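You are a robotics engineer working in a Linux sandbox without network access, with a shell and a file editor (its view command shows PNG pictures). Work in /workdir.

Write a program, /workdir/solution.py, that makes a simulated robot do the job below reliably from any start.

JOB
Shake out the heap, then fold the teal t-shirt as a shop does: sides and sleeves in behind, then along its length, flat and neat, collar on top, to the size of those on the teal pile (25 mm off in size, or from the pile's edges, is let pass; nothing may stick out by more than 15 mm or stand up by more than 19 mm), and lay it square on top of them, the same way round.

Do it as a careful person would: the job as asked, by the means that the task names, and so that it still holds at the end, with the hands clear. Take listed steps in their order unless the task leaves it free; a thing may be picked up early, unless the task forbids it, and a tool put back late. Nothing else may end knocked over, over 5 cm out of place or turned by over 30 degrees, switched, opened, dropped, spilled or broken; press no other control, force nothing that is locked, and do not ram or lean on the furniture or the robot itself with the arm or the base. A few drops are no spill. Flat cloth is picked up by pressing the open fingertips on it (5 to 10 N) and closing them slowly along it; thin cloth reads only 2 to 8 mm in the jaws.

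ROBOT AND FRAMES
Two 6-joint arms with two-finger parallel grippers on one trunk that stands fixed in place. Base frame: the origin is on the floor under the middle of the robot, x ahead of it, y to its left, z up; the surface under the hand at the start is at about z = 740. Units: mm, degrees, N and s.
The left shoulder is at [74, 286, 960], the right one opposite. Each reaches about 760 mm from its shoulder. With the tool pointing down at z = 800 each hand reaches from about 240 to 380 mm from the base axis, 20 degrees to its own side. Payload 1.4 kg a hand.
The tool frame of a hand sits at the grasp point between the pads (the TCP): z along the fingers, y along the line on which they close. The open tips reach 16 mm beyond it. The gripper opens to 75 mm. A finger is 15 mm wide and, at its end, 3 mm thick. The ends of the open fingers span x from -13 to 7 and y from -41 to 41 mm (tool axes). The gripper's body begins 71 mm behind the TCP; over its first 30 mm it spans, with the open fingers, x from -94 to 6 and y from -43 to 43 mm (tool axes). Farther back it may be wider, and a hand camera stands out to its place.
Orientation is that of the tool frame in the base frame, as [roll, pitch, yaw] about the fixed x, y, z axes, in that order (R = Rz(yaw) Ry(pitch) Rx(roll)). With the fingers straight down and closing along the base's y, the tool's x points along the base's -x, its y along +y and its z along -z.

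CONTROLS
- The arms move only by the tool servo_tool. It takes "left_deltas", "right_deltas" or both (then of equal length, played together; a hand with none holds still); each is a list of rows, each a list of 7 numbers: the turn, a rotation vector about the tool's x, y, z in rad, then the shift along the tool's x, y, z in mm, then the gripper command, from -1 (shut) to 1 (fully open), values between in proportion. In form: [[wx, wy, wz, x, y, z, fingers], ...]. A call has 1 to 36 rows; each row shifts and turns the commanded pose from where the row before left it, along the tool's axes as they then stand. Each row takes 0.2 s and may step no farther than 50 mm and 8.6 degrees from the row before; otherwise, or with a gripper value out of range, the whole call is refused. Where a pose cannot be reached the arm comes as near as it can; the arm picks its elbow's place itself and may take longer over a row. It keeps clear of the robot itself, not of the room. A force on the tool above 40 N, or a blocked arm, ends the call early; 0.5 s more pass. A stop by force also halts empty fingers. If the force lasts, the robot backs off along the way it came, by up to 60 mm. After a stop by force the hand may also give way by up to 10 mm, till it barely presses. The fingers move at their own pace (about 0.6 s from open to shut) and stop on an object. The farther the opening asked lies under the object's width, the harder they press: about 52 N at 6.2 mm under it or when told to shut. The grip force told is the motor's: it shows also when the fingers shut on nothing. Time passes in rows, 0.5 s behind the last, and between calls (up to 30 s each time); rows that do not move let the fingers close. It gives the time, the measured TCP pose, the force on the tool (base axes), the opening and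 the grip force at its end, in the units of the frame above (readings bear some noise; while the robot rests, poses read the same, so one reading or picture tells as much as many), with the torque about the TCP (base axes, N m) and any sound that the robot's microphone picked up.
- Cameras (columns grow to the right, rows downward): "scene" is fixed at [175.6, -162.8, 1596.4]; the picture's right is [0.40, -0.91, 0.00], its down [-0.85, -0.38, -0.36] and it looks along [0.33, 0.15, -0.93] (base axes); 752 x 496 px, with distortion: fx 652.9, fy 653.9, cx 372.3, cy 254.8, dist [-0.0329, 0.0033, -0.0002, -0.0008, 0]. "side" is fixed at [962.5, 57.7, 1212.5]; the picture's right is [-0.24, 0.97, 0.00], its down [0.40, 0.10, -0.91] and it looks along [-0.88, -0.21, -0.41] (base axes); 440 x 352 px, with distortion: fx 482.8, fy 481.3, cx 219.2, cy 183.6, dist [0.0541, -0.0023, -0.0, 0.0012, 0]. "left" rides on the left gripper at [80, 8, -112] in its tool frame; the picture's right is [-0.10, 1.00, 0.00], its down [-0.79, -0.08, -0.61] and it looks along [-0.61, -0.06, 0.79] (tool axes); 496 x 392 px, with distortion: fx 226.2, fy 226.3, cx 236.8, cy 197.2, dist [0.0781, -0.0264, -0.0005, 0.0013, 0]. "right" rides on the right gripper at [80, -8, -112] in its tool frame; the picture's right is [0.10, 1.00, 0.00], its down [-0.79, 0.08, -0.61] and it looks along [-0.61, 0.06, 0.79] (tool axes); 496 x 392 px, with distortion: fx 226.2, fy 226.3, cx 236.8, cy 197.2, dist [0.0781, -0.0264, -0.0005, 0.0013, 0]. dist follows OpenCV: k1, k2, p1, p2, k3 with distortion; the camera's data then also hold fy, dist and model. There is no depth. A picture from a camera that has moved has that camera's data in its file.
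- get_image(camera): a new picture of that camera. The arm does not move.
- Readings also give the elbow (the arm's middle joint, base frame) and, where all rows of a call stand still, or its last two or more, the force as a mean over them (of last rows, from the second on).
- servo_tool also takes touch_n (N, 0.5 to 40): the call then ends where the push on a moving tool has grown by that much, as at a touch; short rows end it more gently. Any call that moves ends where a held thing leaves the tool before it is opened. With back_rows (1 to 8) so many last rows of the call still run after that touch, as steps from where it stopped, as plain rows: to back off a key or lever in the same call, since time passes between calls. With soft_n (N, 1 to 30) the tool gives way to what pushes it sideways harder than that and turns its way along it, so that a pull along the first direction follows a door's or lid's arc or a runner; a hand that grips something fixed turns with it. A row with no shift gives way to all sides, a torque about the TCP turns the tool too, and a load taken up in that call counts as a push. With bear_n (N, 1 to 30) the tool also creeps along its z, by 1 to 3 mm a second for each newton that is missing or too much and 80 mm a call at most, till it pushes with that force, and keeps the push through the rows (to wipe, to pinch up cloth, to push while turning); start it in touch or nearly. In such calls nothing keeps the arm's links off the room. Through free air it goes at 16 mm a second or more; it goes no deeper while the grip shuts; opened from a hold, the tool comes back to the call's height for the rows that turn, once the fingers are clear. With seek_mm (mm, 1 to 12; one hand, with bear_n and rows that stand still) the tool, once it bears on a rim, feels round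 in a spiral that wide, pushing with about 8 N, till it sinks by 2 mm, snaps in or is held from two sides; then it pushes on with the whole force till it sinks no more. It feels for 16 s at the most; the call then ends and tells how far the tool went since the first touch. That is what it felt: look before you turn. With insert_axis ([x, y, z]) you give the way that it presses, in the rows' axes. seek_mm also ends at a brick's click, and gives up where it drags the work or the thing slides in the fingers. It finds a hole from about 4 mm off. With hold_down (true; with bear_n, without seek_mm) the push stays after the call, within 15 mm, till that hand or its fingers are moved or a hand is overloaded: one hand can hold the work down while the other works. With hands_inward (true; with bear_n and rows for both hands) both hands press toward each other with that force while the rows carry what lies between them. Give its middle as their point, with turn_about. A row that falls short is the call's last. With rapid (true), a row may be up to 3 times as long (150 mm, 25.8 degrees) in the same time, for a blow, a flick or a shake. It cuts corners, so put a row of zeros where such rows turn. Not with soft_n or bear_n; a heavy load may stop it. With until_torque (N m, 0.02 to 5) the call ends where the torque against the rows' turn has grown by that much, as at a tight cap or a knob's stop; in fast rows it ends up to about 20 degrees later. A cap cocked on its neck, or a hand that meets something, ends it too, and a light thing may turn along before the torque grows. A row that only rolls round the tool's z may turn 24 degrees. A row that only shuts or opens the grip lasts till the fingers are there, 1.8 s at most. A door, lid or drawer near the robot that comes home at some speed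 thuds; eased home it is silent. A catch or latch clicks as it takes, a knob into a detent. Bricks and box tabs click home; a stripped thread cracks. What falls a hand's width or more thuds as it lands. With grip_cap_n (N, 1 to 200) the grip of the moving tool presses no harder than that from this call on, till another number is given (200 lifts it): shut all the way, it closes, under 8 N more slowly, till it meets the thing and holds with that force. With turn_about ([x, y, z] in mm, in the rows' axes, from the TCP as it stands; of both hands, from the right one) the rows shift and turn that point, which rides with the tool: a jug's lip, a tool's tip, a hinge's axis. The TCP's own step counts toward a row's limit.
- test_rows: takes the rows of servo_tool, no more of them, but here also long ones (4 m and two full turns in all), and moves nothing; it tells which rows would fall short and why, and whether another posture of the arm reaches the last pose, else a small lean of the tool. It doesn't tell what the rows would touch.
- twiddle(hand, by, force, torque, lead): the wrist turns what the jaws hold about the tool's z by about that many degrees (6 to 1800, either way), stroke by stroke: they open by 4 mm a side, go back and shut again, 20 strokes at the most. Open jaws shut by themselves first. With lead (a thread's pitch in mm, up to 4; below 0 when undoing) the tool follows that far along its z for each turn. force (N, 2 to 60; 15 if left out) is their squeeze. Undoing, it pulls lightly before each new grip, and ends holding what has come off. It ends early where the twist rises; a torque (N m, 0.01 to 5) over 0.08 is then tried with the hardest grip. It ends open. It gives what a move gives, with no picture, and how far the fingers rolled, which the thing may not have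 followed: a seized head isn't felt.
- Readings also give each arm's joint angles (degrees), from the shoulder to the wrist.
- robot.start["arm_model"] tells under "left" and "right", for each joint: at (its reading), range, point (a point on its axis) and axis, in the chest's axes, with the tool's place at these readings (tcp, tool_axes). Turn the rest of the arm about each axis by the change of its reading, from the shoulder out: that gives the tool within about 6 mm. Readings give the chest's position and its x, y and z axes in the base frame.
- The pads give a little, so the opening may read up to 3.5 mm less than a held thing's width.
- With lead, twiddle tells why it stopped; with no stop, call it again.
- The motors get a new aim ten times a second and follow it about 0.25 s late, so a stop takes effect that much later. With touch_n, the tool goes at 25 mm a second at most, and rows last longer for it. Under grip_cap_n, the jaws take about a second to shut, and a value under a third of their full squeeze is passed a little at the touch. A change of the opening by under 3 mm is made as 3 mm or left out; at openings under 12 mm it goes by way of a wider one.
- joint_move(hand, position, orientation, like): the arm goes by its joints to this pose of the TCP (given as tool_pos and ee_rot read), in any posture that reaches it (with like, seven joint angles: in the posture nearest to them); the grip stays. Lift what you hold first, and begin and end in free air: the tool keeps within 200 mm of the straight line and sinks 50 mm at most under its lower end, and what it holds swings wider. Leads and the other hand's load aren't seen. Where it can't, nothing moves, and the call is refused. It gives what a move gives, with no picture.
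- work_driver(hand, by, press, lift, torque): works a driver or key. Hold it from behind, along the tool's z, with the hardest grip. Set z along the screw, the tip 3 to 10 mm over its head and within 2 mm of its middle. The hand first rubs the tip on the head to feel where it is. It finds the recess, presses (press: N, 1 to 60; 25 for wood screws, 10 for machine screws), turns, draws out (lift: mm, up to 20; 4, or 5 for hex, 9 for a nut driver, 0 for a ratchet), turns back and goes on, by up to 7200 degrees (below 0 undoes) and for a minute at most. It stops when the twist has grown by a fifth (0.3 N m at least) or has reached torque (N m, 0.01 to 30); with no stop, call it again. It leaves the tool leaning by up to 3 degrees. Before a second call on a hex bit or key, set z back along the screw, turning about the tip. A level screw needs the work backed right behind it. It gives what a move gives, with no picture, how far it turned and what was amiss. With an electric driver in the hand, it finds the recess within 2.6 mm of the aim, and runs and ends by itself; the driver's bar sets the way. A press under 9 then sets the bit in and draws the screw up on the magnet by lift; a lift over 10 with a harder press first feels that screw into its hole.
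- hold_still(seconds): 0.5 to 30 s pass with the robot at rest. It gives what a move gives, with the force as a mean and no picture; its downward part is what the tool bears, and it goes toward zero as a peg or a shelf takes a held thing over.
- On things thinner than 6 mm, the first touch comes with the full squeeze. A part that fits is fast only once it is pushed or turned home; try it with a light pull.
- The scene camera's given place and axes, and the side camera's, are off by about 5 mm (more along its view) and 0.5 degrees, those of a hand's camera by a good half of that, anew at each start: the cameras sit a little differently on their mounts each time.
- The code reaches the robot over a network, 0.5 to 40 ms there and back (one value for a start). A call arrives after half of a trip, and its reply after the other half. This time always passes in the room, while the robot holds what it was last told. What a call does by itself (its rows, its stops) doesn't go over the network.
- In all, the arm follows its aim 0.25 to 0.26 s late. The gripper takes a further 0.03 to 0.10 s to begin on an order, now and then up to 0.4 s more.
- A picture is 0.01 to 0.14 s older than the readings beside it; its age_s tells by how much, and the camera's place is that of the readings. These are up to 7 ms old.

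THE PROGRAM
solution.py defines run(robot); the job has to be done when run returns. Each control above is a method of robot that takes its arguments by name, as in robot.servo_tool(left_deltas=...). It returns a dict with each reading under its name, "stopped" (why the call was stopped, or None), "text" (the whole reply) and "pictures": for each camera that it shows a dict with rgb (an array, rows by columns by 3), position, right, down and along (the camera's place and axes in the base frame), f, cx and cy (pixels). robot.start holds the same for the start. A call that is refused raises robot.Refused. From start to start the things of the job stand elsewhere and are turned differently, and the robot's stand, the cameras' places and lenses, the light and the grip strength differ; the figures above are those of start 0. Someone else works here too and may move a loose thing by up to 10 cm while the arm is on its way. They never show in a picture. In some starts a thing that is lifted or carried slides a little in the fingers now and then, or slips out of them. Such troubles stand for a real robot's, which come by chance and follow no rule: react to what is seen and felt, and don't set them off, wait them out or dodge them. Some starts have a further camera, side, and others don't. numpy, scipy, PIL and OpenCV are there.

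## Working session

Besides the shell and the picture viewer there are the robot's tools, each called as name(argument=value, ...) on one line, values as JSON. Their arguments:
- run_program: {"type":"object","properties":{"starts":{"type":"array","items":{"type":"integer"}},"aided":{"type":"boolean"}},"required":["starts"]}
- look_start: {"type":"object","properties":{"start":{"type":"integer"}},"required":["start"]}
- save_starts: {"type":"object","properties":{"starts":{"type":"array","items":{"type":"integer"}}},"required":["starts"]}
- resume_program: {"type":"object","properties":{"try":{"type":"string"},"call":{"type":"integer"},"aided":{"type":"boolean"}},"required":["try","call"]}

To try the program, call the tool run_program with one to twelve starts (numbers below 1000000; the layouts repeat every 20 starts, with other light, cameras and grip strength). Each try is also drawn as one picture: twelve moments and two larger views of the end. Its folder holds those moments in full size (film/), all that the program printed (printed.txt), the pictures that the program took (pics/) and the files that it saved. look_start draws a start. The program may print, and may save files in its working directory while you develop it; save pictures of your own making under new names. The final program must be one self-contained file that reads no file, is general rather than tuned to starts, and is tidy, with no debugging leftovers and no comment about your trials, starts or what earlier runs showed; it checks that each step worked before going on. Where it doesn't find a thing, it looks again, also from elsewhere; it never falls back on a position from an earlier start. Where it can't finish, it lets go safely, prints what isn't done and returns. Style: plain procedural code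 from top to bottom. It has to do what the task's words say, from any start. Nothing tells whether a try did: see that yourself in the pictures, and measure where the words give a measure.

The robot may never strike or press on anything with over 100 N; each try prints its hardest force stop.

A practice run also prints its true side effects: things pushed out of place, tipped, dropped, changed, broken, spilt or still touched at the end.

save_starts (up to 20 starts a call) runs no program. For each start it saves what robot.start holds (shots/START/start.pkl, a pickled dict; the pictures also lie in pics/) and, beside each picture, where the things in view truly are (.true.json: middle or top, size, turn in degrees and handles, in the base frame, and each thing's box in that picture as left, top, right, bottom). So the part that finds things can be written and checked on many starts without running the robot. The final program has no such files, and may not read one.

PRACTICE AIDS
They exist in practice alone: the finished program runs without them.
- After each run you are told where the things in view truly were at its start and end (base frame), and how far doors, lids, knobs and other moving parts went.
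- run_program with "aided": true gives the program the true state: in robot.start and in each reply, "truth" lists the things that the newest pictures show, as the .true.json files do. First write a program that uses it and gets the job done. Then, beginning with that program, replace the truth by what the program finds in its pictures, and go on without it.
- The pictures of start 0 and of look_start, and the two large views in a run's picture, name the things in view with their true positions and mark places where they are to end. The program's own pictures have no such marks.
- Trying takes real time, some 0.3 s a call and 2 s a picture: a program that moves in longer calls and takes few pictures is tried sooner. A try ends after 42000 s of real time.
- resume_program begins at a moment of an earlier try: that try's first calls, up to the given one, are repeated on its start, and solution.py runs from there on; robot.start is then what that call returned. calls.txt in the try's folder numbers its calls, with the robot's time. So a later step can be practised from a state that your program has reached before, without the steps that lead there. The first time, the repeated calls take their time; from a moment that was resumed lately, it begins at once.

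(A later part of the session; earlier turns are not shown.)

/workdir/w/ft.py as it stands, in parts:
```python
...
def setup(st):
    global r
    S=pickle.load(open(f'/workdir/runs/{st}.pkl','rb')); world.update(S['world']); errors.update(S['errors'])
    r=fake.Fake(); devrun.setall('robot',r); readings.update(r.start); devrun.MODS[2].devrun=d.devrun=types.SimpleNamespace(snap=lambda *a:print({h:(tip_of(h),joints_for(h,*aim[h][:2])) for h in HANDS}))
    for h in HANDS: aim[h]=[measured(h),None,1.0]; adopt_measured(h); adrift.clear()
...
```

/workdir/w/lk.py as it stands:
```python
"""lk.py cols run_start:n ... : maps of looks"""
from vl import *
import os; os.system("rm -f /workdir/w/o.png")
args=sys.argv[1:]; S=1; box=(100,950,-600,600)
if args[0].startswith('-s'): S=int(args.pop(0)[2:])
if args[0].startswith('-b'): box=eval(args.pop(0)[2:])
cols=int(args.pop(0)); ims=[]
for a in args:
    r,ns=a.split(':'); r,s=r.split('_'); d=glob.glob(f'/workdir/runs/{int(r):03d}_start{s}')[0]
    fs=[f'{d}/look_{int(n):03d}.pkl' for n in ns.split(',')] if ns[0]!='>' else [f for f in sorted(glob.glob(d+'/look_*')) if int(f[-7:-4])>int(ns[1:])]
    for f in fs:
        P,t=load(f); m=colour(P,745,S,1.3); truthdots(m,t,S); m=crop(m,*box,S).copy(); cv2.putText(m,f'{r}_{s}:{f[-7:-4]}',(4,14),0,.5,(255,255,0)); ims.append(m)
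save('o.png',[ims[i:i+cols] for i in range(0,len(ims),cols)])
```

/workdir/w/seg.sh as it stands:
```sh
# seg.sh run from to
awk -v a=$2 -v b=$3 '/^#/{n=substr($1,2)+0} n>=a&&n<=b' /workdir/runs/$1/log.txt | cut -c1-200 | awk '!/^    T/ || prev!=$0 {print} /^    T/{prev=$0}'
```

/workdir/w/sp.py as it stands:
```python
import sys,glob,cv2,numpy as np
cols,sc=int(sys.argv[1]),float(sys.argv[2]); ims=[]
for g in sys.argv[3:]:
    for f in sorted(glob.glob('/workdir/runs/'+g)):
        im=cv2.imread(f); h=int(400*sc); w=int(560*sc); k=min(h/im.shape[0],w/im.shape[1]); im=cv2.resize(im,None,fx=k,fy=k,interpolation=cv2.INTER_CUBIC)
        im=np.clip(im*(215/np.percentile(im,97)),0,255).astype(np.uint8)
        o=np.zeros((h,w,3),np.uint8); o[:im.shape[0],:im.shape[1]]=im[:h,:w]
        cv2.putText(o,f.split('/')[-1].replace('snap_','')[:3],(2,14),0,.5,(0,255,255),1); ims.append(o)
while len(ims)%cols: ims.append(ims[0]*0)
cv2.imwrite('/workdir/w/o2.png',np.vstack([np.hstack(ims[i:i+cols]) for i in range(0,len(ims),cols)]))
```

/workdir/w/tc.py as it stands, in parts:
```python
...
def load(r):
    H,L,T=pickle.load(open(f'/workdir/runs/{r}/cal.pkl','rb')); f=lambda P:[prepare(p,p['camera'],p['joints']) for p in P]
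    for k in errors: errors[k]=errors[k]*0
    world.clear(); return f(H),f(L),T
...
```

View /workdir/w/o.png

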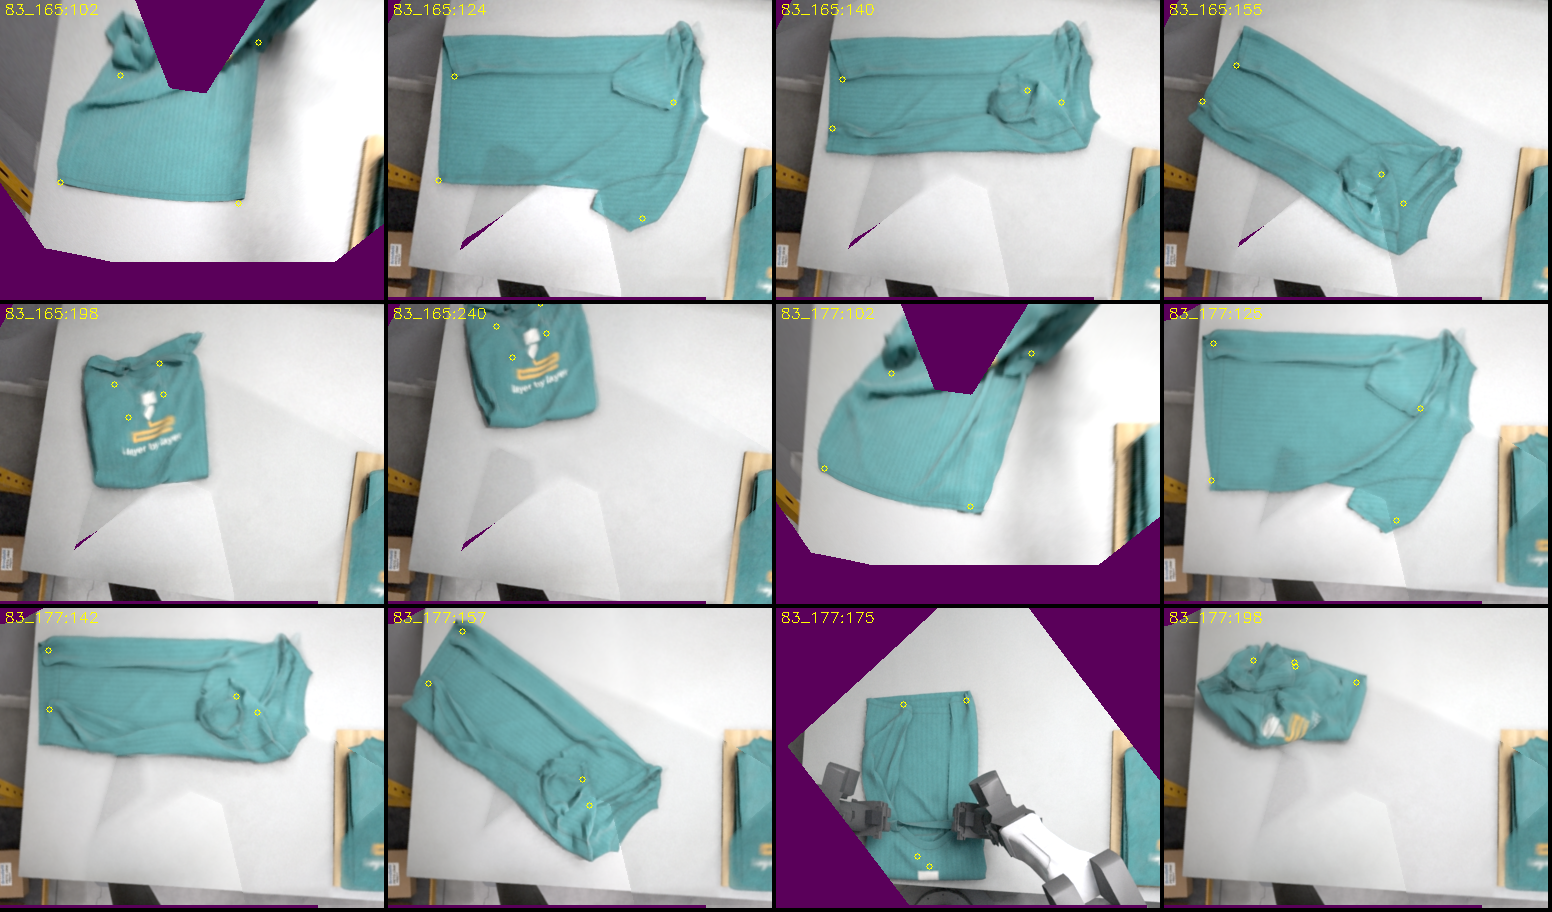

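```bash
cd /workdir; sh w/seg.sh 083_start177 157 192; sh w/seg.sh 083_start165 155 192; python3 w/sp.py 3 0.7 '083_start177/snap_1[6-9]*scene*' '083_start165/snap_1[78]*scene*'; ls runs/083_start177/snap* runs/083_start165/snap* | xargs -n1 basename | tr '\n' ' '
```

```text
#157 3r 217.2s 8R  |l 335,260,1117 e1,-2,6 F0,0,1 w0.0 |r 338,-304,1115 e1,-4,4 F3,0,2 w0.0
LOOK 157
    T [[713, 301, 751], [843, 216, 744], [408, -103, 757], [473, -85, 751]] neck [358, -210, 742] open 0.55 top 785.0
end [805.1 271.4 -43.2] 0.6823529411764706
end [764.2 295.6 -34.1] 0.8
lane 120.0 {'left': -639.0, 'right': -646.0} [786.7 288.2 -41. ] [766.2 293.5 -37.6] 275.5
#158 3r 219.7s 8R  |l 278,-112,836 e0,-4,11 F1,-1,1 w45.2 |r 464,-274,830 e3,-3,9 F0,-0,0 w45.2
#159 7r 220.6s 2  |l 276,-108,781 e-2,1,8 F-2,3,1 w45.2 |r 464,-274,780 e4,-2,10 F-0,-0,1 w45.2
#160 17r 221.8s 3  |l 281,-114,763 e5,-11,24 F-0,-1,9 w45.2 |r 462,-273,759 e10,-3,19 F2,-2,9 w45.2
#161 25r 223.3s 1  |l 286,-116,764 e10,-13,24 F0,-0,7 w1.6 |r 471,-270,760 e19,1,20 F1,-0,7 w2.2
#162 19r 224.9s 5  |l 331,-67,808 e2,-5,1 F1,-3,-1 w1.6 |r 518,-222,810 e-0,-0,7 F-5,0,-0 w2.2
    T [[714, 301, 751], [843, 215, 744], [410, -105, 759], [473, -87, 751]] neck [420, -168, 800] open 0.49 top 823.0
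#165 32r 227.6s 10  |l 474,100,816 e-0,-5,8 F-3,2,1 w1.6 |r 668,-51,810 e-2,-5,3 F-1,0,-0 w2.2
    T [[714, 301, 751], [843, 215, 744], [499, -15, 758], [507, -53, 767]] neck [574, 9, 800] open 0.4 top 826.0
#168 18r 228.8s 3  |l 480,102,767 e6,-3,18 F-2,1,4 w1.6 |r 673,-45,768 e4,1,19 F-7,-2,2 w2.2
    T [[714, 301, 751], [843, 215, 744], [503, -14, 755], [514, -49, 768]] neck [584, 21, 767] open 0.39 top 787.0
#171 67r 233.8s 21  |l 364,140,765 e7,-13,15 F-3,-0,4 w1.4 |r 361,-86,766 e23,6,16 F3,-1,5 w2.2
    T [[660, 83, 752], [669, -74, 744], [280, 46, 756], [257, 17, 768]] neck [353, 15, 771] open 0.38 top 792.0
#174 12r 234.9s 2  |l 366,140,771 e1,-0,5 F-1,1,-1 w1.4 |r 363,-87,771 e2,-1,5 F-1,0,1 w2.2
    T [[660, 83, 752], [669, -74, 744], [279, 47, 756], [256, 17, 768]] neck [353, 16, 771] open 0.38 top 793.0
PEEK 175
follow [682.6  39.1 -90. ] [685.   37.  -90.5] 0.9552238805970149
stroke {'left': -109.77781380870515, 'right': 130.13005111528116} -320.0 [625.6 111.1 -37.6] [685.   37.  -90.4] 68.0
#176 31r 237.2s 8  |l 505,154,822 e-5,0,4 F-2,1,1 w1.4 |r 501,-95,823 e-5,-1,4 F-1,-1,1 w2.2
    T [[661, 83, 752], [670, -74, 744], [421, 50, 754], [379, 27, 755]] neck [497, 21, 809] open 0.33 top 831.0
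#179 33r 239.7s 9  |l 707,148,879 e-3,-6,7 F-5,0,1 w1.4 |r 700,-96,880 e-3,3,6 F-5,-2,1 w2.2
    T [[684, 79, 749], [688, -79, 744], [660, 46, 776], [607, 34, 755]] neck [694, 18, 843] open 0.26 top 870.0
#182 19r 241.2s 4  |l 737,150,785 e-3,-3,5 F-6,0,3 w1.4 |r 730,-100,786 e-3,-1,5 F-4,-1,3 w2.2
    T [[684, 77, 744], [688, -78, 743], [664, 47, 756], [608, 34, 754]] neck [734, 17, 771] open 0.28 top 787.0
#185 15r 242.2s 1  |l 738,151,787 e-1,-3,8 F-4,0,1 w26.5 |r 730,-100,787 e-2,-1,6 F-3,-1,1 w26.1
#186 16r 243.4s 3  |l 794,134,802 e0,-2,11 F-10,1,4 w26.5 |r 786,-83,804 e0,-0,13 F-8,-2,3 w26.1
#189 24r 245.3s 1  |l 795,136,803 e2,-0,12 F1,-0,-0 w41.6 |r 786,-83,806 e1,-0,14 F-4,-1,2 w41.0
#190 22r 246.8s 5  |l 794,138,937 e-0,2,-14 F8,-2,-1 w41.6 |r 787,-83,936 e-1,-1,-16 F-1,1,-2 w41.0
#191 33r 249.6s 11R  |l 336,258,1117 e2,-4,6 F1,-0,2 w41.6 |r 337,-297,1116 e0,3,5 F0,0,3 w41.0
MARK fold_length 191 16:11:03
    T [[765, 74, 748], [714, -79, 744], [755, 72, 751], [771, 178, 760]] neck [659, 155, 814] open 0.22 top 855.0
    board [400.0, -597.0, 744.0] -1.0 [ 398.1 -597.    -1.3]
#192 12r 251.9s 9R  |l 469,167,1040 e-2,-2,7 F-3,0,-1 w0.0 |r 351,-116,1105 e-1,-1,5 F0,-0,-1 w0.0
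#155 3r 215.9s 8R  |l 334,257,1118 e-0,-5,7 F-0,-0,-1 w0.0 |r 339,-302,1116 e2,-2,5 F1,-1,2 w0.0
LOOK 155
    T [[647, 305, 750], [738, 221, 746], [393, -198, 749], [464, -143, 751]] neck [376, -275, 742] open 0.55 top 787.0
end [716.9 282.6 -30.8] 0.6588235294117647
end [720.3 263.7 -30.6] 0.7272727272727272
lane 123.5 {'left': -646.5, 'right': -640.5} [724.8 277.5 -32.5] [712.5 268.3 -30.8] 289.5
#156 3r 218.2s 8R  |l 265,-212,902 e4,4,72 F-3,6,-2 w44.9 |r 493,-324,891 e1,-1,69 F-5,1,-1 w44.9
   !! left hand out of reach, approached as far as the arm can: row 7 (row 7: the arm would meet the other arm; short by 8.0 mm and 0.0 degrees)
#157 1r 218.9s 1R  |l 264,-216,843 e3,-0,12 F1,-3,0 w44.9 |r 496,-325,833 e4,-2,12 F2,0,1 w44.9
#158 5r 219.8s 2  |l 265,-218,786 e3,-2,9 F0,-2,0 w44.9 |r 497,-324,781 e6,-2,12 F-0,-0,1 w44.9
#159 13r 220.9s 3  |l 263,-219,775 e7,-12,35 F-1,-2,10 w44.9 |r 494,-324,756 e12,-3,18 F1,0,8 w44.7
#160 23r 222.6s 1  |l 268,-223,776 e12,-16,36 F-1,2,8 w2.2 |r 502,-322,758 e20,-1,20 F1,0,6 w3.9
#161 22r 224.4s 6  |l 310,-157,813 e1,-3,-2 F2,-4,-1 w2.2 |r 539,-273,810 e-1,-2,7 F4,-0,0 w3.8
    T [[648, 306, 750], [738, 220, 746], [420, -164, 788], [464, -144, 751]] neck [425, -217, 792] open 0.48 top 823.0
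#164 31r 226.9s 9  |l 429,31,823 e-3,-3,7 F-2,2,2 w2.2 |r 659,-90,805 e-5,-5,5 F-7,-2,0 w3.6
    T [[647, 306, 750], [738, 220, 746], [527, 12, 765], [515, -61, 757]] neck [544, -33, 801] open 0.38 top 823.0
#167 24r 228.3s 4  |l 438,31,780 e7,-2,24 F-2,2,6 w2.2 |r 668,-83,763 e4,3,22 F-7,-2,4 w3.6
    T [[647, 306, 749], [738, 220, 746], [528, 18, 750], [519, -61, 754]] neck [554, -25, 777] open 0.37 top 792.0
#170 85r 232.9s 19  |l 368,118,776 e12,-19,20 F-2,-1,7 w2.0 |r 364,-114,760 e23,6,16 F3,-1,3 w3.6
    T [[676, 118, 751], [659, -5, 746], [375, 44, 748], [303, 7, 758]] neck [343, 6, 780] open 0.36 top 794.0
#173 16r 233.9s 2  |l 369,116,783 e1,-1,7 F-2,1,1 w2.0 |r 366,-114,767 e2,-0,7 F-2,-0,1 w3.6
    T [[676, 118, 751], [659, -5, 746], [374, 47, 748], [302, 9, 758]] neck [342, 8, 780] open 0.36 top 796.0
PEEK 174
follow [684.7  22.4 -90. ] [689.2  39.3 -88. ] 0.7222222222222222
stroke {'left': -114.8163704308917, 'right': 134.69443962538332} -320.0 [614.8 104.2 -30.8] [689.2  39.3 -87. ] 68.0
#175 35r 236.3s 8  |l 497,142,837 e-5,-2,3 F1,-1,1 w2.0 |r 517,-113,811 e-6,-0,3 F-4,-1,0 w3.6
    T [[677, 117, 751], [659, -5, 746], [517, 52, 770], [399, 41, 747]] neck [486, 17, 798] open 0.31 top 831.0
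#178 42r 238.8s 9  |l 686,157,901 e-7,-2,7 F-4,1,1 w2.0 |r 724,-98,864 e-3,3,4 F-6,-1,1 w3.6
    T [[699, 116, 751], [675, -8, 746], [755, 23, 793], [617, 80, 747]] neck [695, 28, 853] open 0.25 top 881.0
#181 22r 240.2s 4  |l 719,160,808 e-3,-0,7 F-1,0,0 w2.0 |r 754,-96,769 e-3,4,3 F-7,-2,2 w3.6
    T [[699, 116, 753], [675, -8, 745], [752, 2, 744], [617, 80, 747]] neck [727, 30, 774] open 0.27 top 790.0
#184 65r 245.8s 1  |l 720,160,809 e-3,-0,8 F-3,0,1 w25.9 |r 755,-96,771 e-2,3,5 F-2,-1,1 w26.7
#185 12r 246.9s 2  |l 746,150,825 e-2,6,12 F-3,1,2 w26.0 |r 785,-81,789 e4,0,12 F-7,-2,3 w26.7
#188 11r 247.8s 1  |l 746,150,825 e-2,6,12 F-3,2,2 w41.0 |r 784,-81,788 e3,-0,11 F-3,-1,2 w41.6
#189 14r 249.2s 4  |l 756,149,964 e-1,8,-9 F1,1,-2 w41.0 |r 782,-81,926 e0,-1,-12 F1,1,-2 w41.6
#190 6r 251.9s 11R  |l 331,260,1116 e-3,-1,5 F-1,-1,-0 w41.0 |r 340,-299,1116 e3,1,5 F2,-0,3 w41.6
#191 1r 252.6s 0  |l 333,261,1114 e-2,-0,3 F-1,0,-3 w41.0 |r 340,-300,1116 e3,0,5 F2,0,1 w41.6
MARK fold_length 191 16:12:53
    T [[699, 115, 754], [675, -7, 745], [752, 2, 743], [617, 80, 747]] neck [737, 38, 763] open 0.29 top 791.0
    board [320.0, -624.0, 744.0] -8.0 [ 317.5 -623.3   -7.9]
#192 3r 254.9s 9R  |l 469,170,1039 e-2,1,5 F-1,-0,-1 w0.0 |r 353,-117,1107 e2,-2,8 F-1,-1,-2 w0.0
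snap_091_side.png snap_098_side.png snap_111_side.png snap_114_side.png snap_162_side.png snap_163_scene.png snap_165_side.png snap_166_scene.png snap_168_side.png snap_169_scene.png snap_171_side.png snap_172_scene.png snap_176_side.png snap_177_scene.png snap_179_side.png snap_180_scene.png snap_182_side.png snap_183_scene.png snap_186_side.png snap_187_scene.png snap_203_side.png snap_204_scene.png snap_206_side.png snap_207_scene.png snap_210_side.png snap_211_scene.png snap_213_side.png snap_214_scene.png snap_217_side.png snap_218_scene.png snap_221_side.png snap_222_scene.png snap_225_side.png snap_226_scene.png snap_228_side.png snap_229_scene.png snap_231_side.png snap_232_scene.png snap_288_side.png snap_289_scene.png snap_291_side.png snap_292_scene.png snap_295_side.png snap_296_scene.png snap_298_side.png snap_299_scene.png snap_301_side.png snap_302_scene.png snap_304_side.png snap_305_scene.png snap_307_side.png snap_308_scene.png snap_310_side.png snap_311_scene.png snap_314_side.png snap_315_scene.png snap_318_side.png snap_319_scene.png snap_322_side.png snap_323_scene.png snap_325_side.png snap_326_scene.png snap_328_side.png snap_329_scene.png snap_344_scene.png snap_091_side.png snap_098_side.png snap_112_side.png snap_115_side.png snap_163_side.png snap_164_scene.png snap_166_side.png snap_167_scene.png snap_169_side.png snap_170_scene.png snap_172_side.png snap_173_scene.png snap_177_side.png snap_178_scene.png snap_180_side.png snap_181_scene.png snap_183_side.png snap_184_scene.png snap_187_side.png snap_188_scene.png 
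```

View /workdir/w/o2.png

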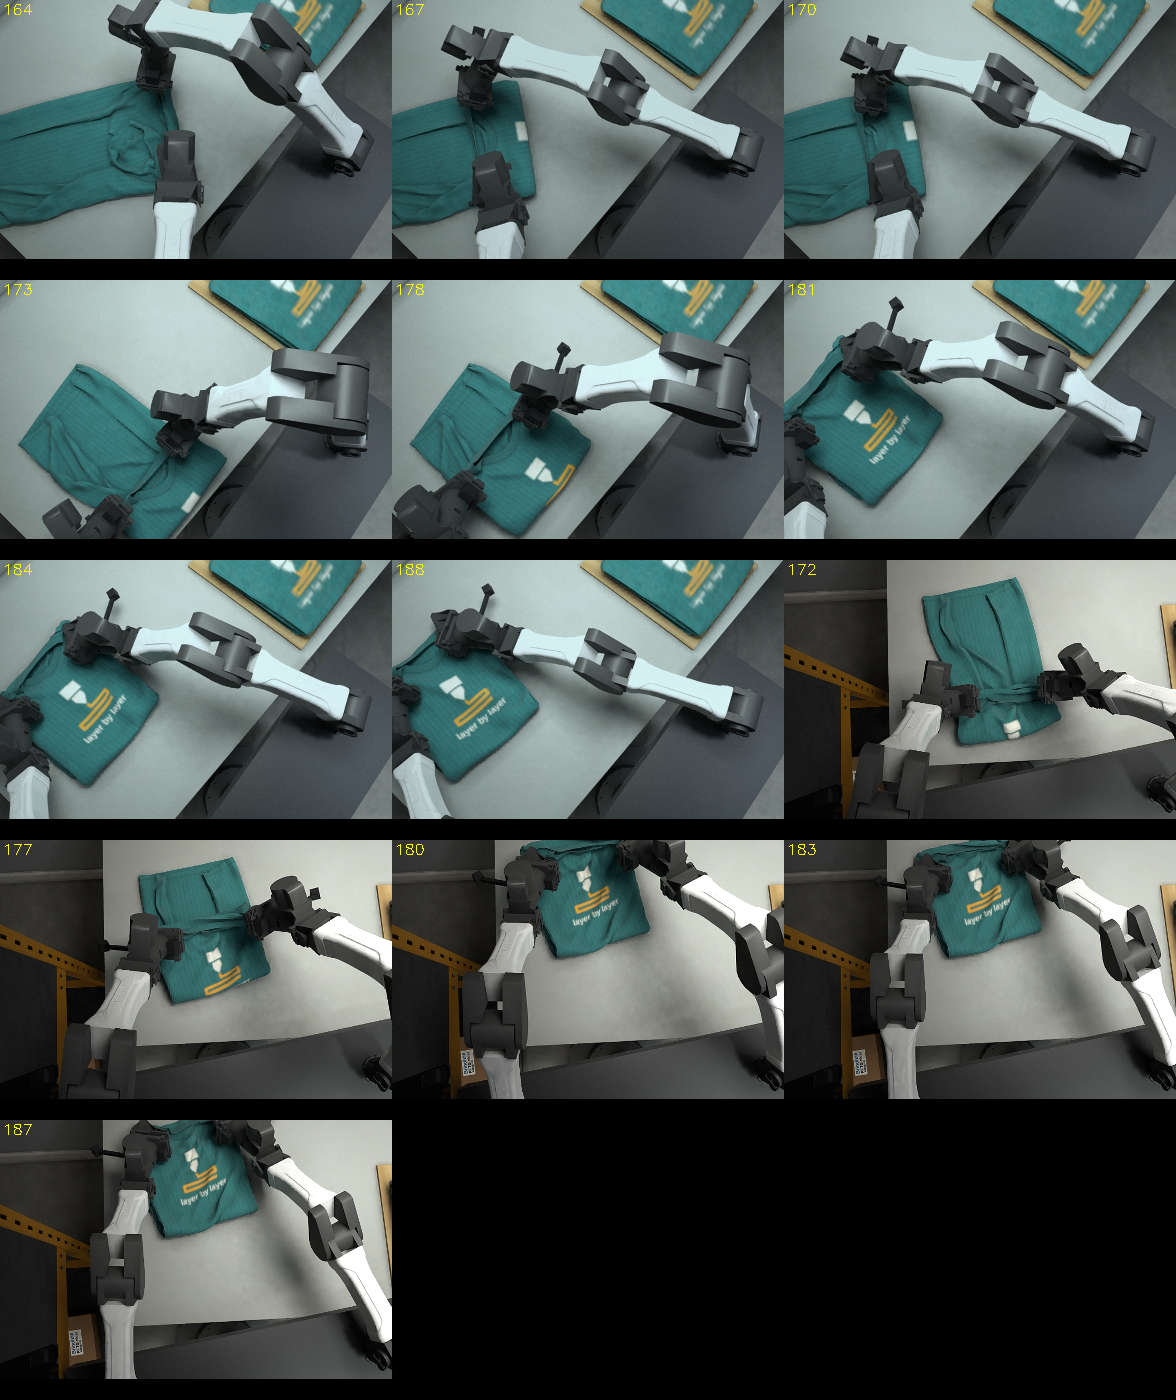

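```bash
cd /workdir; ls runs/083_start177/film; cat > /tmp/v.py <<'E'
import cv2,sys,numpy as np,glob
S=float(sys.argv[1]); cols=int(sys.argv[2]); ims=[]
for a in sys.argv[3:]:
    g,b=a.split('@'); x0,x1,y0,y1=map(int,b.split(','))
    for f in sorted(glob.glob('/workdir/runs/'+g)):
        m=cv2.resize(cv2.imread(f)[y0:y1,x0:x1],None,fx=S,fy=S,interpolation=cv2.INTER_CUBIC); m=(255*(m/255.)**.7).astype(np.uint8); cv2.putText(m,f.split('/')[-2][-3:]+' '+f.split('/')[-1][:-4],(4,14),0,.5,(0,255,255)); ims.append(m)
H=max(m.shape[0] for m in ims); W=max(m.shape[1] for m in ims); o=np.zeros((-(-len(ims)//cols)*H,cols*W,3),np.uint8)
for i,m in enumerate(ims): o[i//cols*H:i//cols*H+m.shape[0],i%cols*W:i%cols*W+m.shape[1]]=m
cv2.imwrite('/workdir/w/o2.png',o)
E
cp /tmp/v.py w/v.py; python3 w/v.py 1 4 '083_start177/snap_1[78]*side*@0,440,0,352' '083_start165/snap_1[78][269]*side*@0,440,0,352'
```

```text
00_0s.png
01_20s.png
02_55s.png
03_73s.png
04_97s.png
05_126s.png
06_169s.png
07_211s.png
08_229s.png
09_240s.png
10_273s.png
11_327s.png
```

View /workdir/w/o2.png

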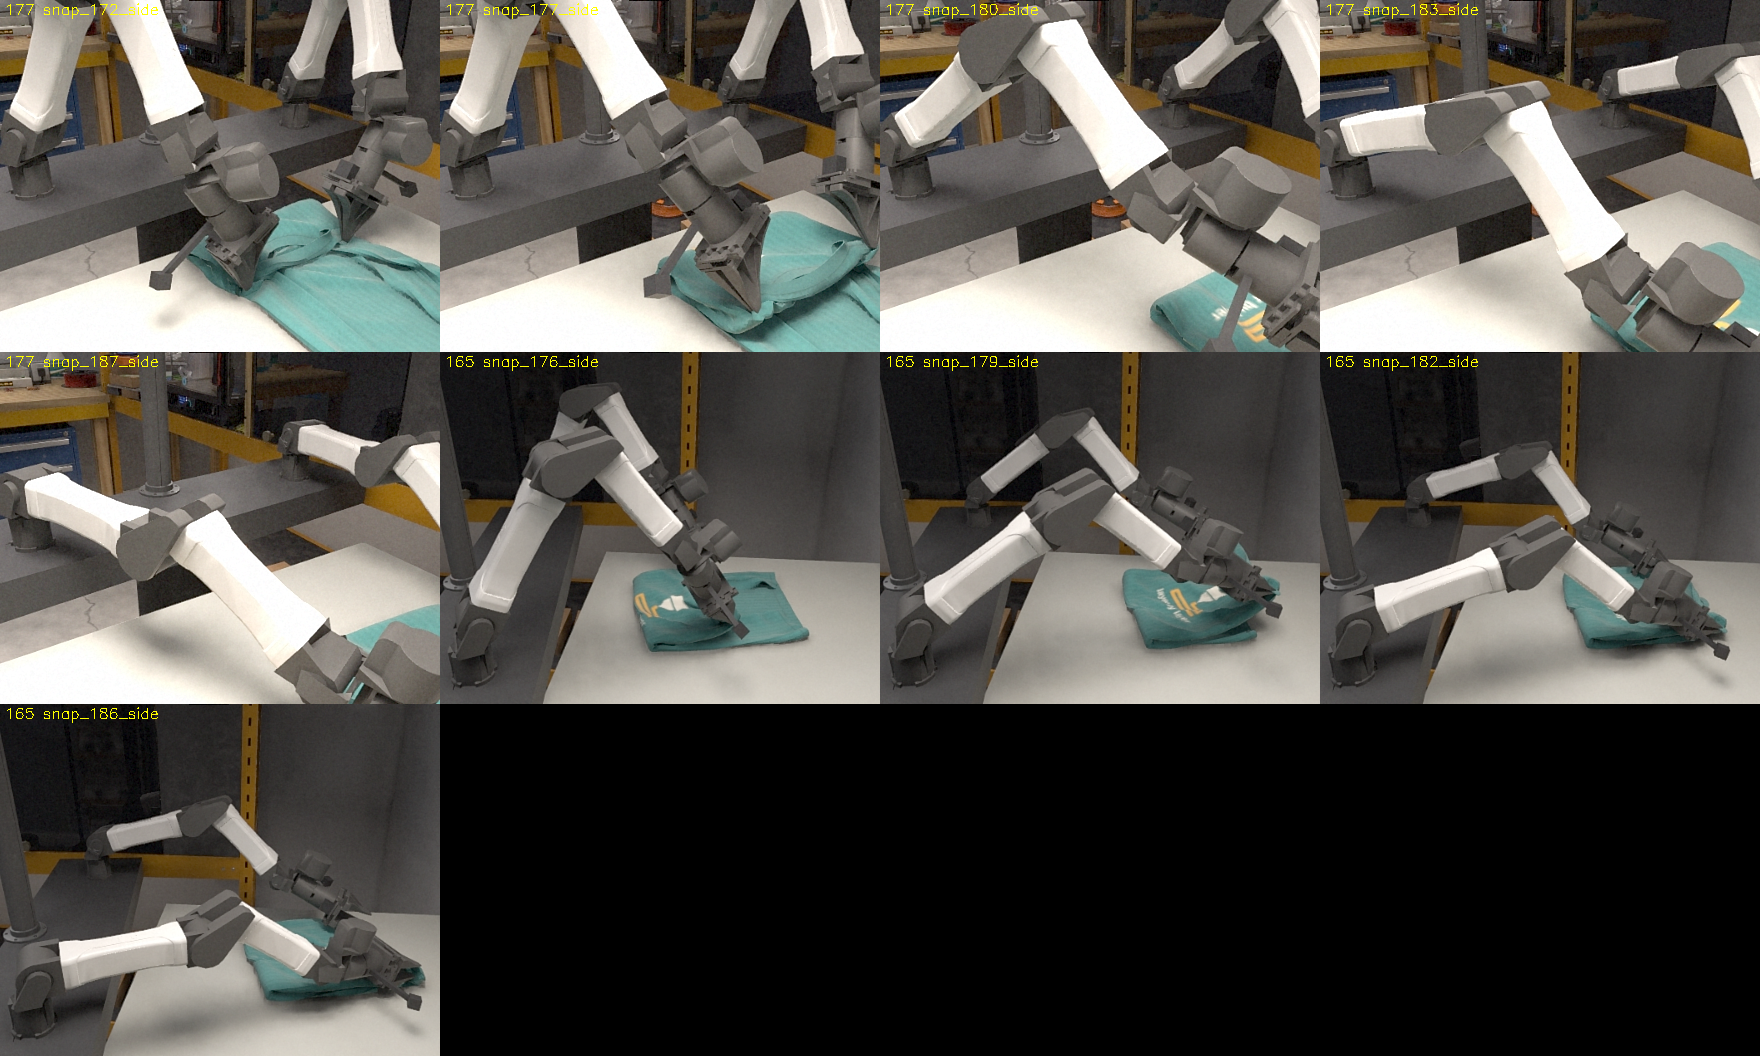

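```bash
cd /workdir; ls runs/077_start130/look_* | tr '\n' ' '; python3 w/lk.py -s3 -b560,920,-460,-60 4 '83_165:124' '83_177:125' '80_156:122' '77_130:123' '79_144:121' '80_148:121' '81_159:146' '79_133:166' 2>&1 | tail -1; ls runs/080_start148/look_* runs/081_start159/look_* runs/079_start133/look_* | sed 's/runs.//' | tr '\n' ' '; cd w; python3 hm.py 787 83_165:343
```

```text
runs/077_start130/look_009.pkl runs/077_start130/look_034.pkl runs/077_start130/look_041.pkl runs/077_start130/look_054.pkl runs/077_start130/look_076.pkl runs/077_start130/look_100.pkl runs/077_start130/look_123.pkl runs/077_start130/look_139.pkl runs/077_start130/look_154.pkl runs/077_start130/look_175.pkl runs/077_start130/look_204.pkl runs/077_start130/look_211.pkl runs/077_start130/look_226.pkl runs/077_start130/look_257.pkl runs/077_start130/look_269.pkl runs/077_start130/look_281.pkl runs/077_start130/look_293.pkl runs/077_start130/look_300.pkl FileNotFoundError: [Errno 2] No such file or directory: '/workdir/runs/080_start148/look_121.pkl'
079_start133/look_009.pkl 079_start133/look_034.pkl 079_start133/look_041.pkl 079_start133/look_054.pkl 079_start133/look_085.pkl 079_start133/look_098.pkl 079_start133/look_121.pkl 079_start133/look_146.pkl 079_start133/look_176.pkl 079_start133/look_193.pkl 079_start133/look_206.pkl 079_start133/look_229.pkl 079_start133/look_241.pkl 080_start148/look_009.pkl 080_start148/look_034.pkl 080_start148/look_041.pkl 080_start148/look_054.pkl 080_start148/look_076.pkl 080_start148/look_099.pkl 080_start148/look_130.pkl 080_start148/look_143.pkl 080_start148/look_160.pkl 080_start148/look_174.pkl 080_start148/look_182.pkl 080_start148/look_203.pkl 080_start148/look_211.pkl 080_start148/look_236.pkl 080_start148/look_250.pkl 081_start159/look_009.pkl 081_start159/look_034.pkl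 081_start159/look_046.pkl 081_start159/look_058.pkl 081_start159/look_065.pkl 081_start159/look_078.pkl 081_start159/look_100.pkl 081_start159/look_124.pkl 081_start159/look_147.pkl 081_start159/look_160.pkl 081_start159/look_180.pkl 081_start159/look_199.pkl 081_start159/look_211.pkl 081_start159/look_225.pkl 081_start159/look_245.pkl 
```

```bash
cd /workdir; python3 w/lk.py -s3 -b560,920,-460,-100 4 '83_165:124' '83_177:125' '80_156:122' '77_130:123' '79_144:121' '80_148:130' '81_159:147' '79_133:176' 2>&1 | tail -1
```

```text
(no output)
```

View /workdir/w/o.png

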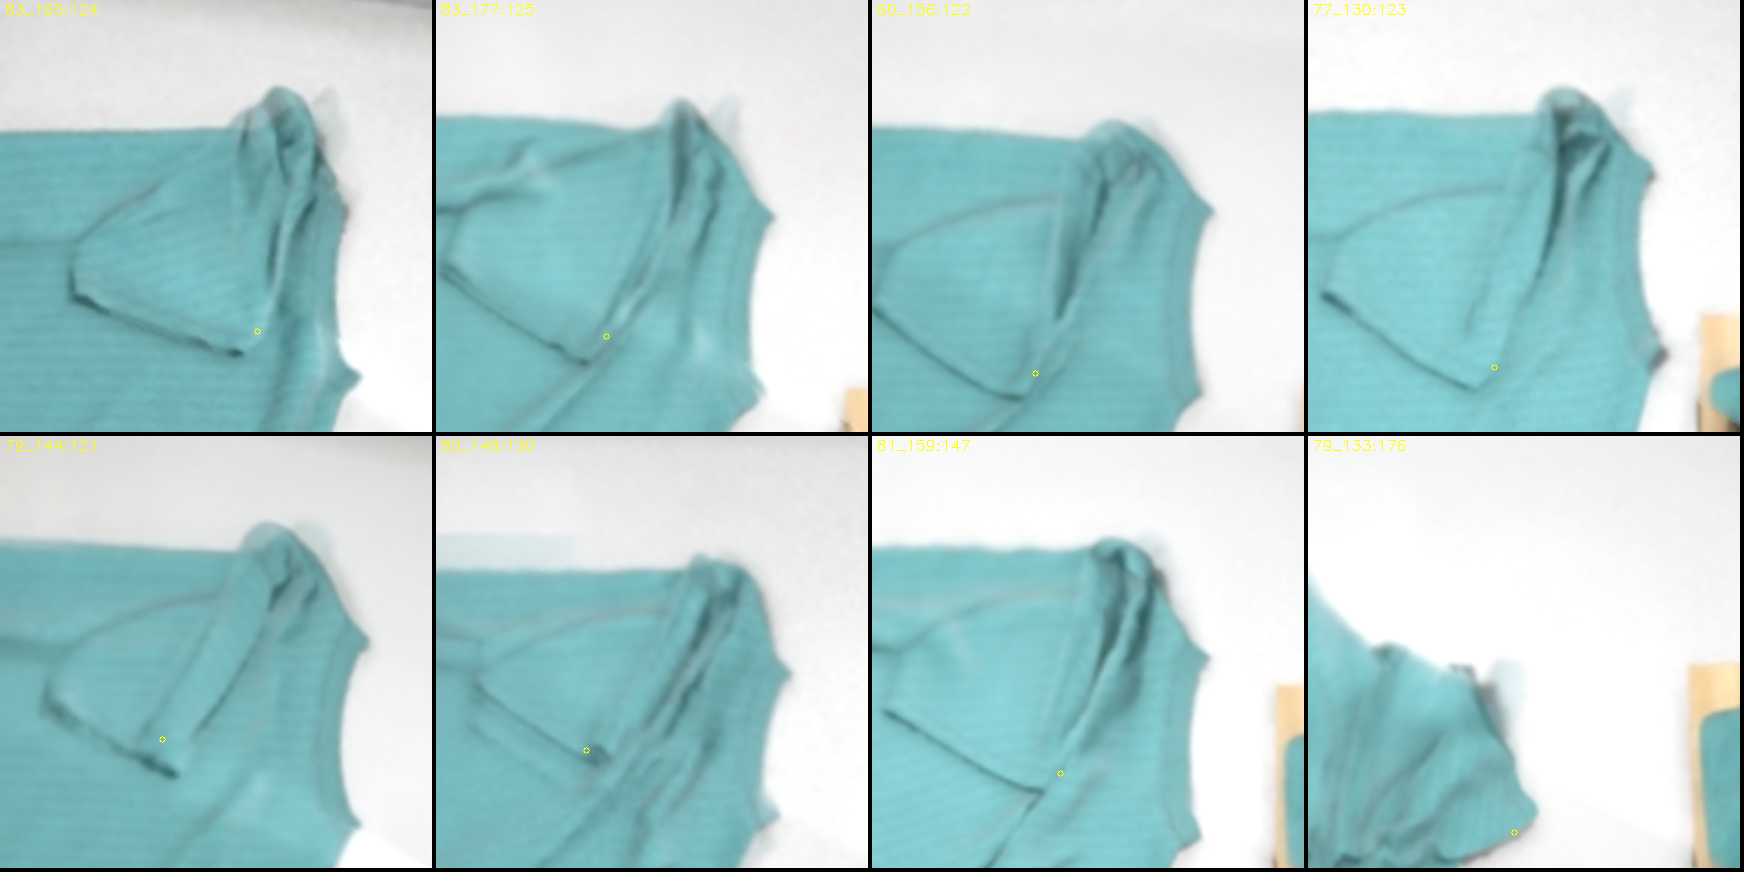

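View /workdir/w/o3.png

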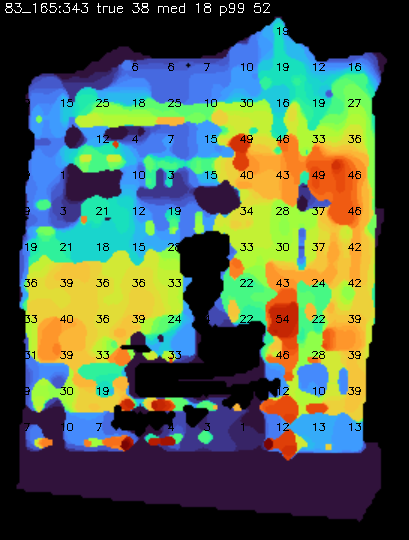

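```bash
cd /workdir/w; cat hm.py; python3 hm.py 787 80_156:327; cd ..; python3 w/v.py 3.5 2 '083_start165/snap_328_side*@120,380,130,300' '083_start165/snap_304_side*@120,380,130,300' '083_start165/snap_307_side*@120,380,130,300' '083_start165/snap_301_side*@120,380,130,300'; python3 - <<'E'
import pickle,glob
for n in (294,297,300,303,306,309,327):
    for k in (n,n+1,n+2,n+3):
        try: S=pickle.load(open(f'/workdir/runs/083_start165/st/{k}.pkl','rb'))
        except Exception: continue
        t=S['truth']; print(k,t['pile']['centre'],t['pile']['yaw'],t['teal t-shirt']['top_z'],t['teal t-shirt']['neck'],S['readings']['left_tool_pos']); break
print(t['teal t-shirt'],t['pile'])
E
```

```text
"""hm.py run_start:n,... : height maps"""
from vl import *
def heights(P,base=740,top=66,res=1.25):
    f=chart(P,'teal',base+15); 
    if base<760: f=np.where(inside(MAP_XY,world['board'],BOARD_SIZE,-25),0,f)
    l,n=ndimage.label(f>.5); m=l==1+np.bincount(l.ravel())[1:].argmax(); pts=MAP_XY[m]; lo,hi=pts.min(0)-15,pts.max(0)+15
    G=np.moveaxis(np.mgrid[lo[0]:hi[0]:res,lo[1]:hi[1]:res],0,-1); mask=on_map(m,G)>.5
    for p in P:
        g=np.log(p['rgb'][...,1:].astype(np.float32).mean(2)+8); p['g']=g
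    zs=np.arange(0,top,1.5); C=[]
    B=lambda a,s:cv2.GaussianBlur(a,(0,0),s)
    for z in zs:
        V=[]
        for p in P:
            v=in_picture(p,'g',G,base+z); ok=np.isfinite(v); w=(ok&(np.nan_to_num(in_picture(p,'teal',G,base+z))>.8)).astype(np.float32); w=cv2.erode(w,np.ones((3,3))); v=np.nan_to_num(v)*w
            v=(B(v,.8)/(B(w,.8)+1e-6)-B(v,5)/(B(w,5)+1e-6))*w; V.append((v/np.sqrt(B(v*v,4)+2e-5),w))
        s=sum(B(a*b,4) for i,(a,_) in enumerate(V) for b,_ in V[:i]); w=sum(B(a*b,4) for i,(_,a) in enumerate(V) for _,b in V[:i])
        C.append(1-s/(w+.3))
    C=np.array(C).transpose(1,2,0); C[~mask]=np.minimum(zs/30,1)*.3; T=0
    pen=np.minimum(.03*np.abs(np.subtract.outer(zs,zs)/1.5)**2+.12*(1-np.eye(len(zs))),5).astype(np.float32)*3
    for k in range(4):
        A=np.rot90(C,k).copy()
        for i in range(1,len(A)): m_=(A[i-1][:,None,:]+pen).min(2); A[i]+=m_-m_.min(1,keepdims=True)
        T=T+np.rot90(A,-k)
    H=ndimage.median_filter(zs[T.argmin(2)],7); return G,H*mask,mask
def show(G,H,mask,label):
    im=cv2.applyColorMap((H/60*255).clip(0,255).astype(np.uint8),cv2.COLORMAP_TURBO); im[~mask]=0; im=cv2.resize(im[::-1,::-1],None,fx=1.5,fy=1.5); h=H[::-1,::-1]
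    for i in range(20,h.shape[0],24):
        for j in range(20,h.shape[1],24):
            if h[i,j]: cv2.putText(im,'%d'%h[i,j],(int(j*1.5)-7,int(i*1.5)+4),0,.35,(0,0,0))
    cv2.putText(im,label,(4,12),0,.45,(255,255,255)); return im
if __name__=='__main__':
    ims=[]; base=740
    for a in sys.argv[1:]:
        if a.isdigit(): base=int(a); continue
        r,ns=a.split(':'); r,s=r.split('_')
        for n in ns.split(','):
            P,t=load(f'/workdir/runs/{int(r):03d}_start{s}/look_{int(n):03d}.pkl'); G,H,m=heights(P,base)
            ims.append(show(G,H,m,f"{r}_{s}:{n} true {t['teal t-shirt']['top_z']-base:.0f} med {np.median(H[m]):.0f} p99 {np.percentile(H[m],99):.0f}"))
    h=max(i.shape[0] for i in ims); cv2.imwrite('/workdir/w/o3.png',np.hstack([np.pad(i,((0,h-i.shape[0]),(0,4),(0,0))) for i in ims]))
294 [387.0, 13.0, 777.0] -93.0 836.0 [866.0, 46.0, 763.0] [604.5, 126.0, 794.7]
297 [387.0, 13.0, 777.0] -93.0 836.0 [652.0, -16.0, 764.0] [588.9, 138.4, 848.4]
300 [387.0, 13.0, 777.0] -93.0 842.0 [645.0, -11.0, 742.0] [401.6, 136.5, 839.2]
303 [387.0, 13.0, 777.0] -93.0 850.0 [616.0, -1.0, 742.0] [344.8, 140.7, 840.9]
306 [387.0, 13.0, 777.0] -93.0 856.0 [591.0, 3.0, 767.0] [297.3, 140.4, 845.0]
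309 [387.0, 13.0, 777.0] -93.0 844.0 [591.0, 3.0, 770.0] [249.3, 135.7, 848.3]
327 [387.0, 13.0, 777.0] -93.0 825.0 [591.0, 3.0, 770.0] [237.8, 211.7, 874.4]
{'name': 'teal t-shirt', 'centre': [382.0, 9.0, 798.0], 'corners': [[555.0, 143.0, 793.0], [226.0, 156.0, 808.0], [208.0, -124.0, 815.0], [561.0, -156.0, 799.0]], 'top_z': 825.0, 'own_corners': [[489.0, 68.0, 800.0], [435.0, -51.0, 792.0], [507.0, -43.0, 794.0], [400.0, 42.0, 794.0]], 'lies_open': 0.33, 'neck': [591.0, 3.0, 770.0]} {'name': 'folded teal t-shirt', 'centre': [387.0, 13.0, 777.0], 'size': [286.0, 372.0, 20.0], 'yaw': -93.0, 'tilt': 0, 'foot_top_z': [768.0, 787.0]}
```

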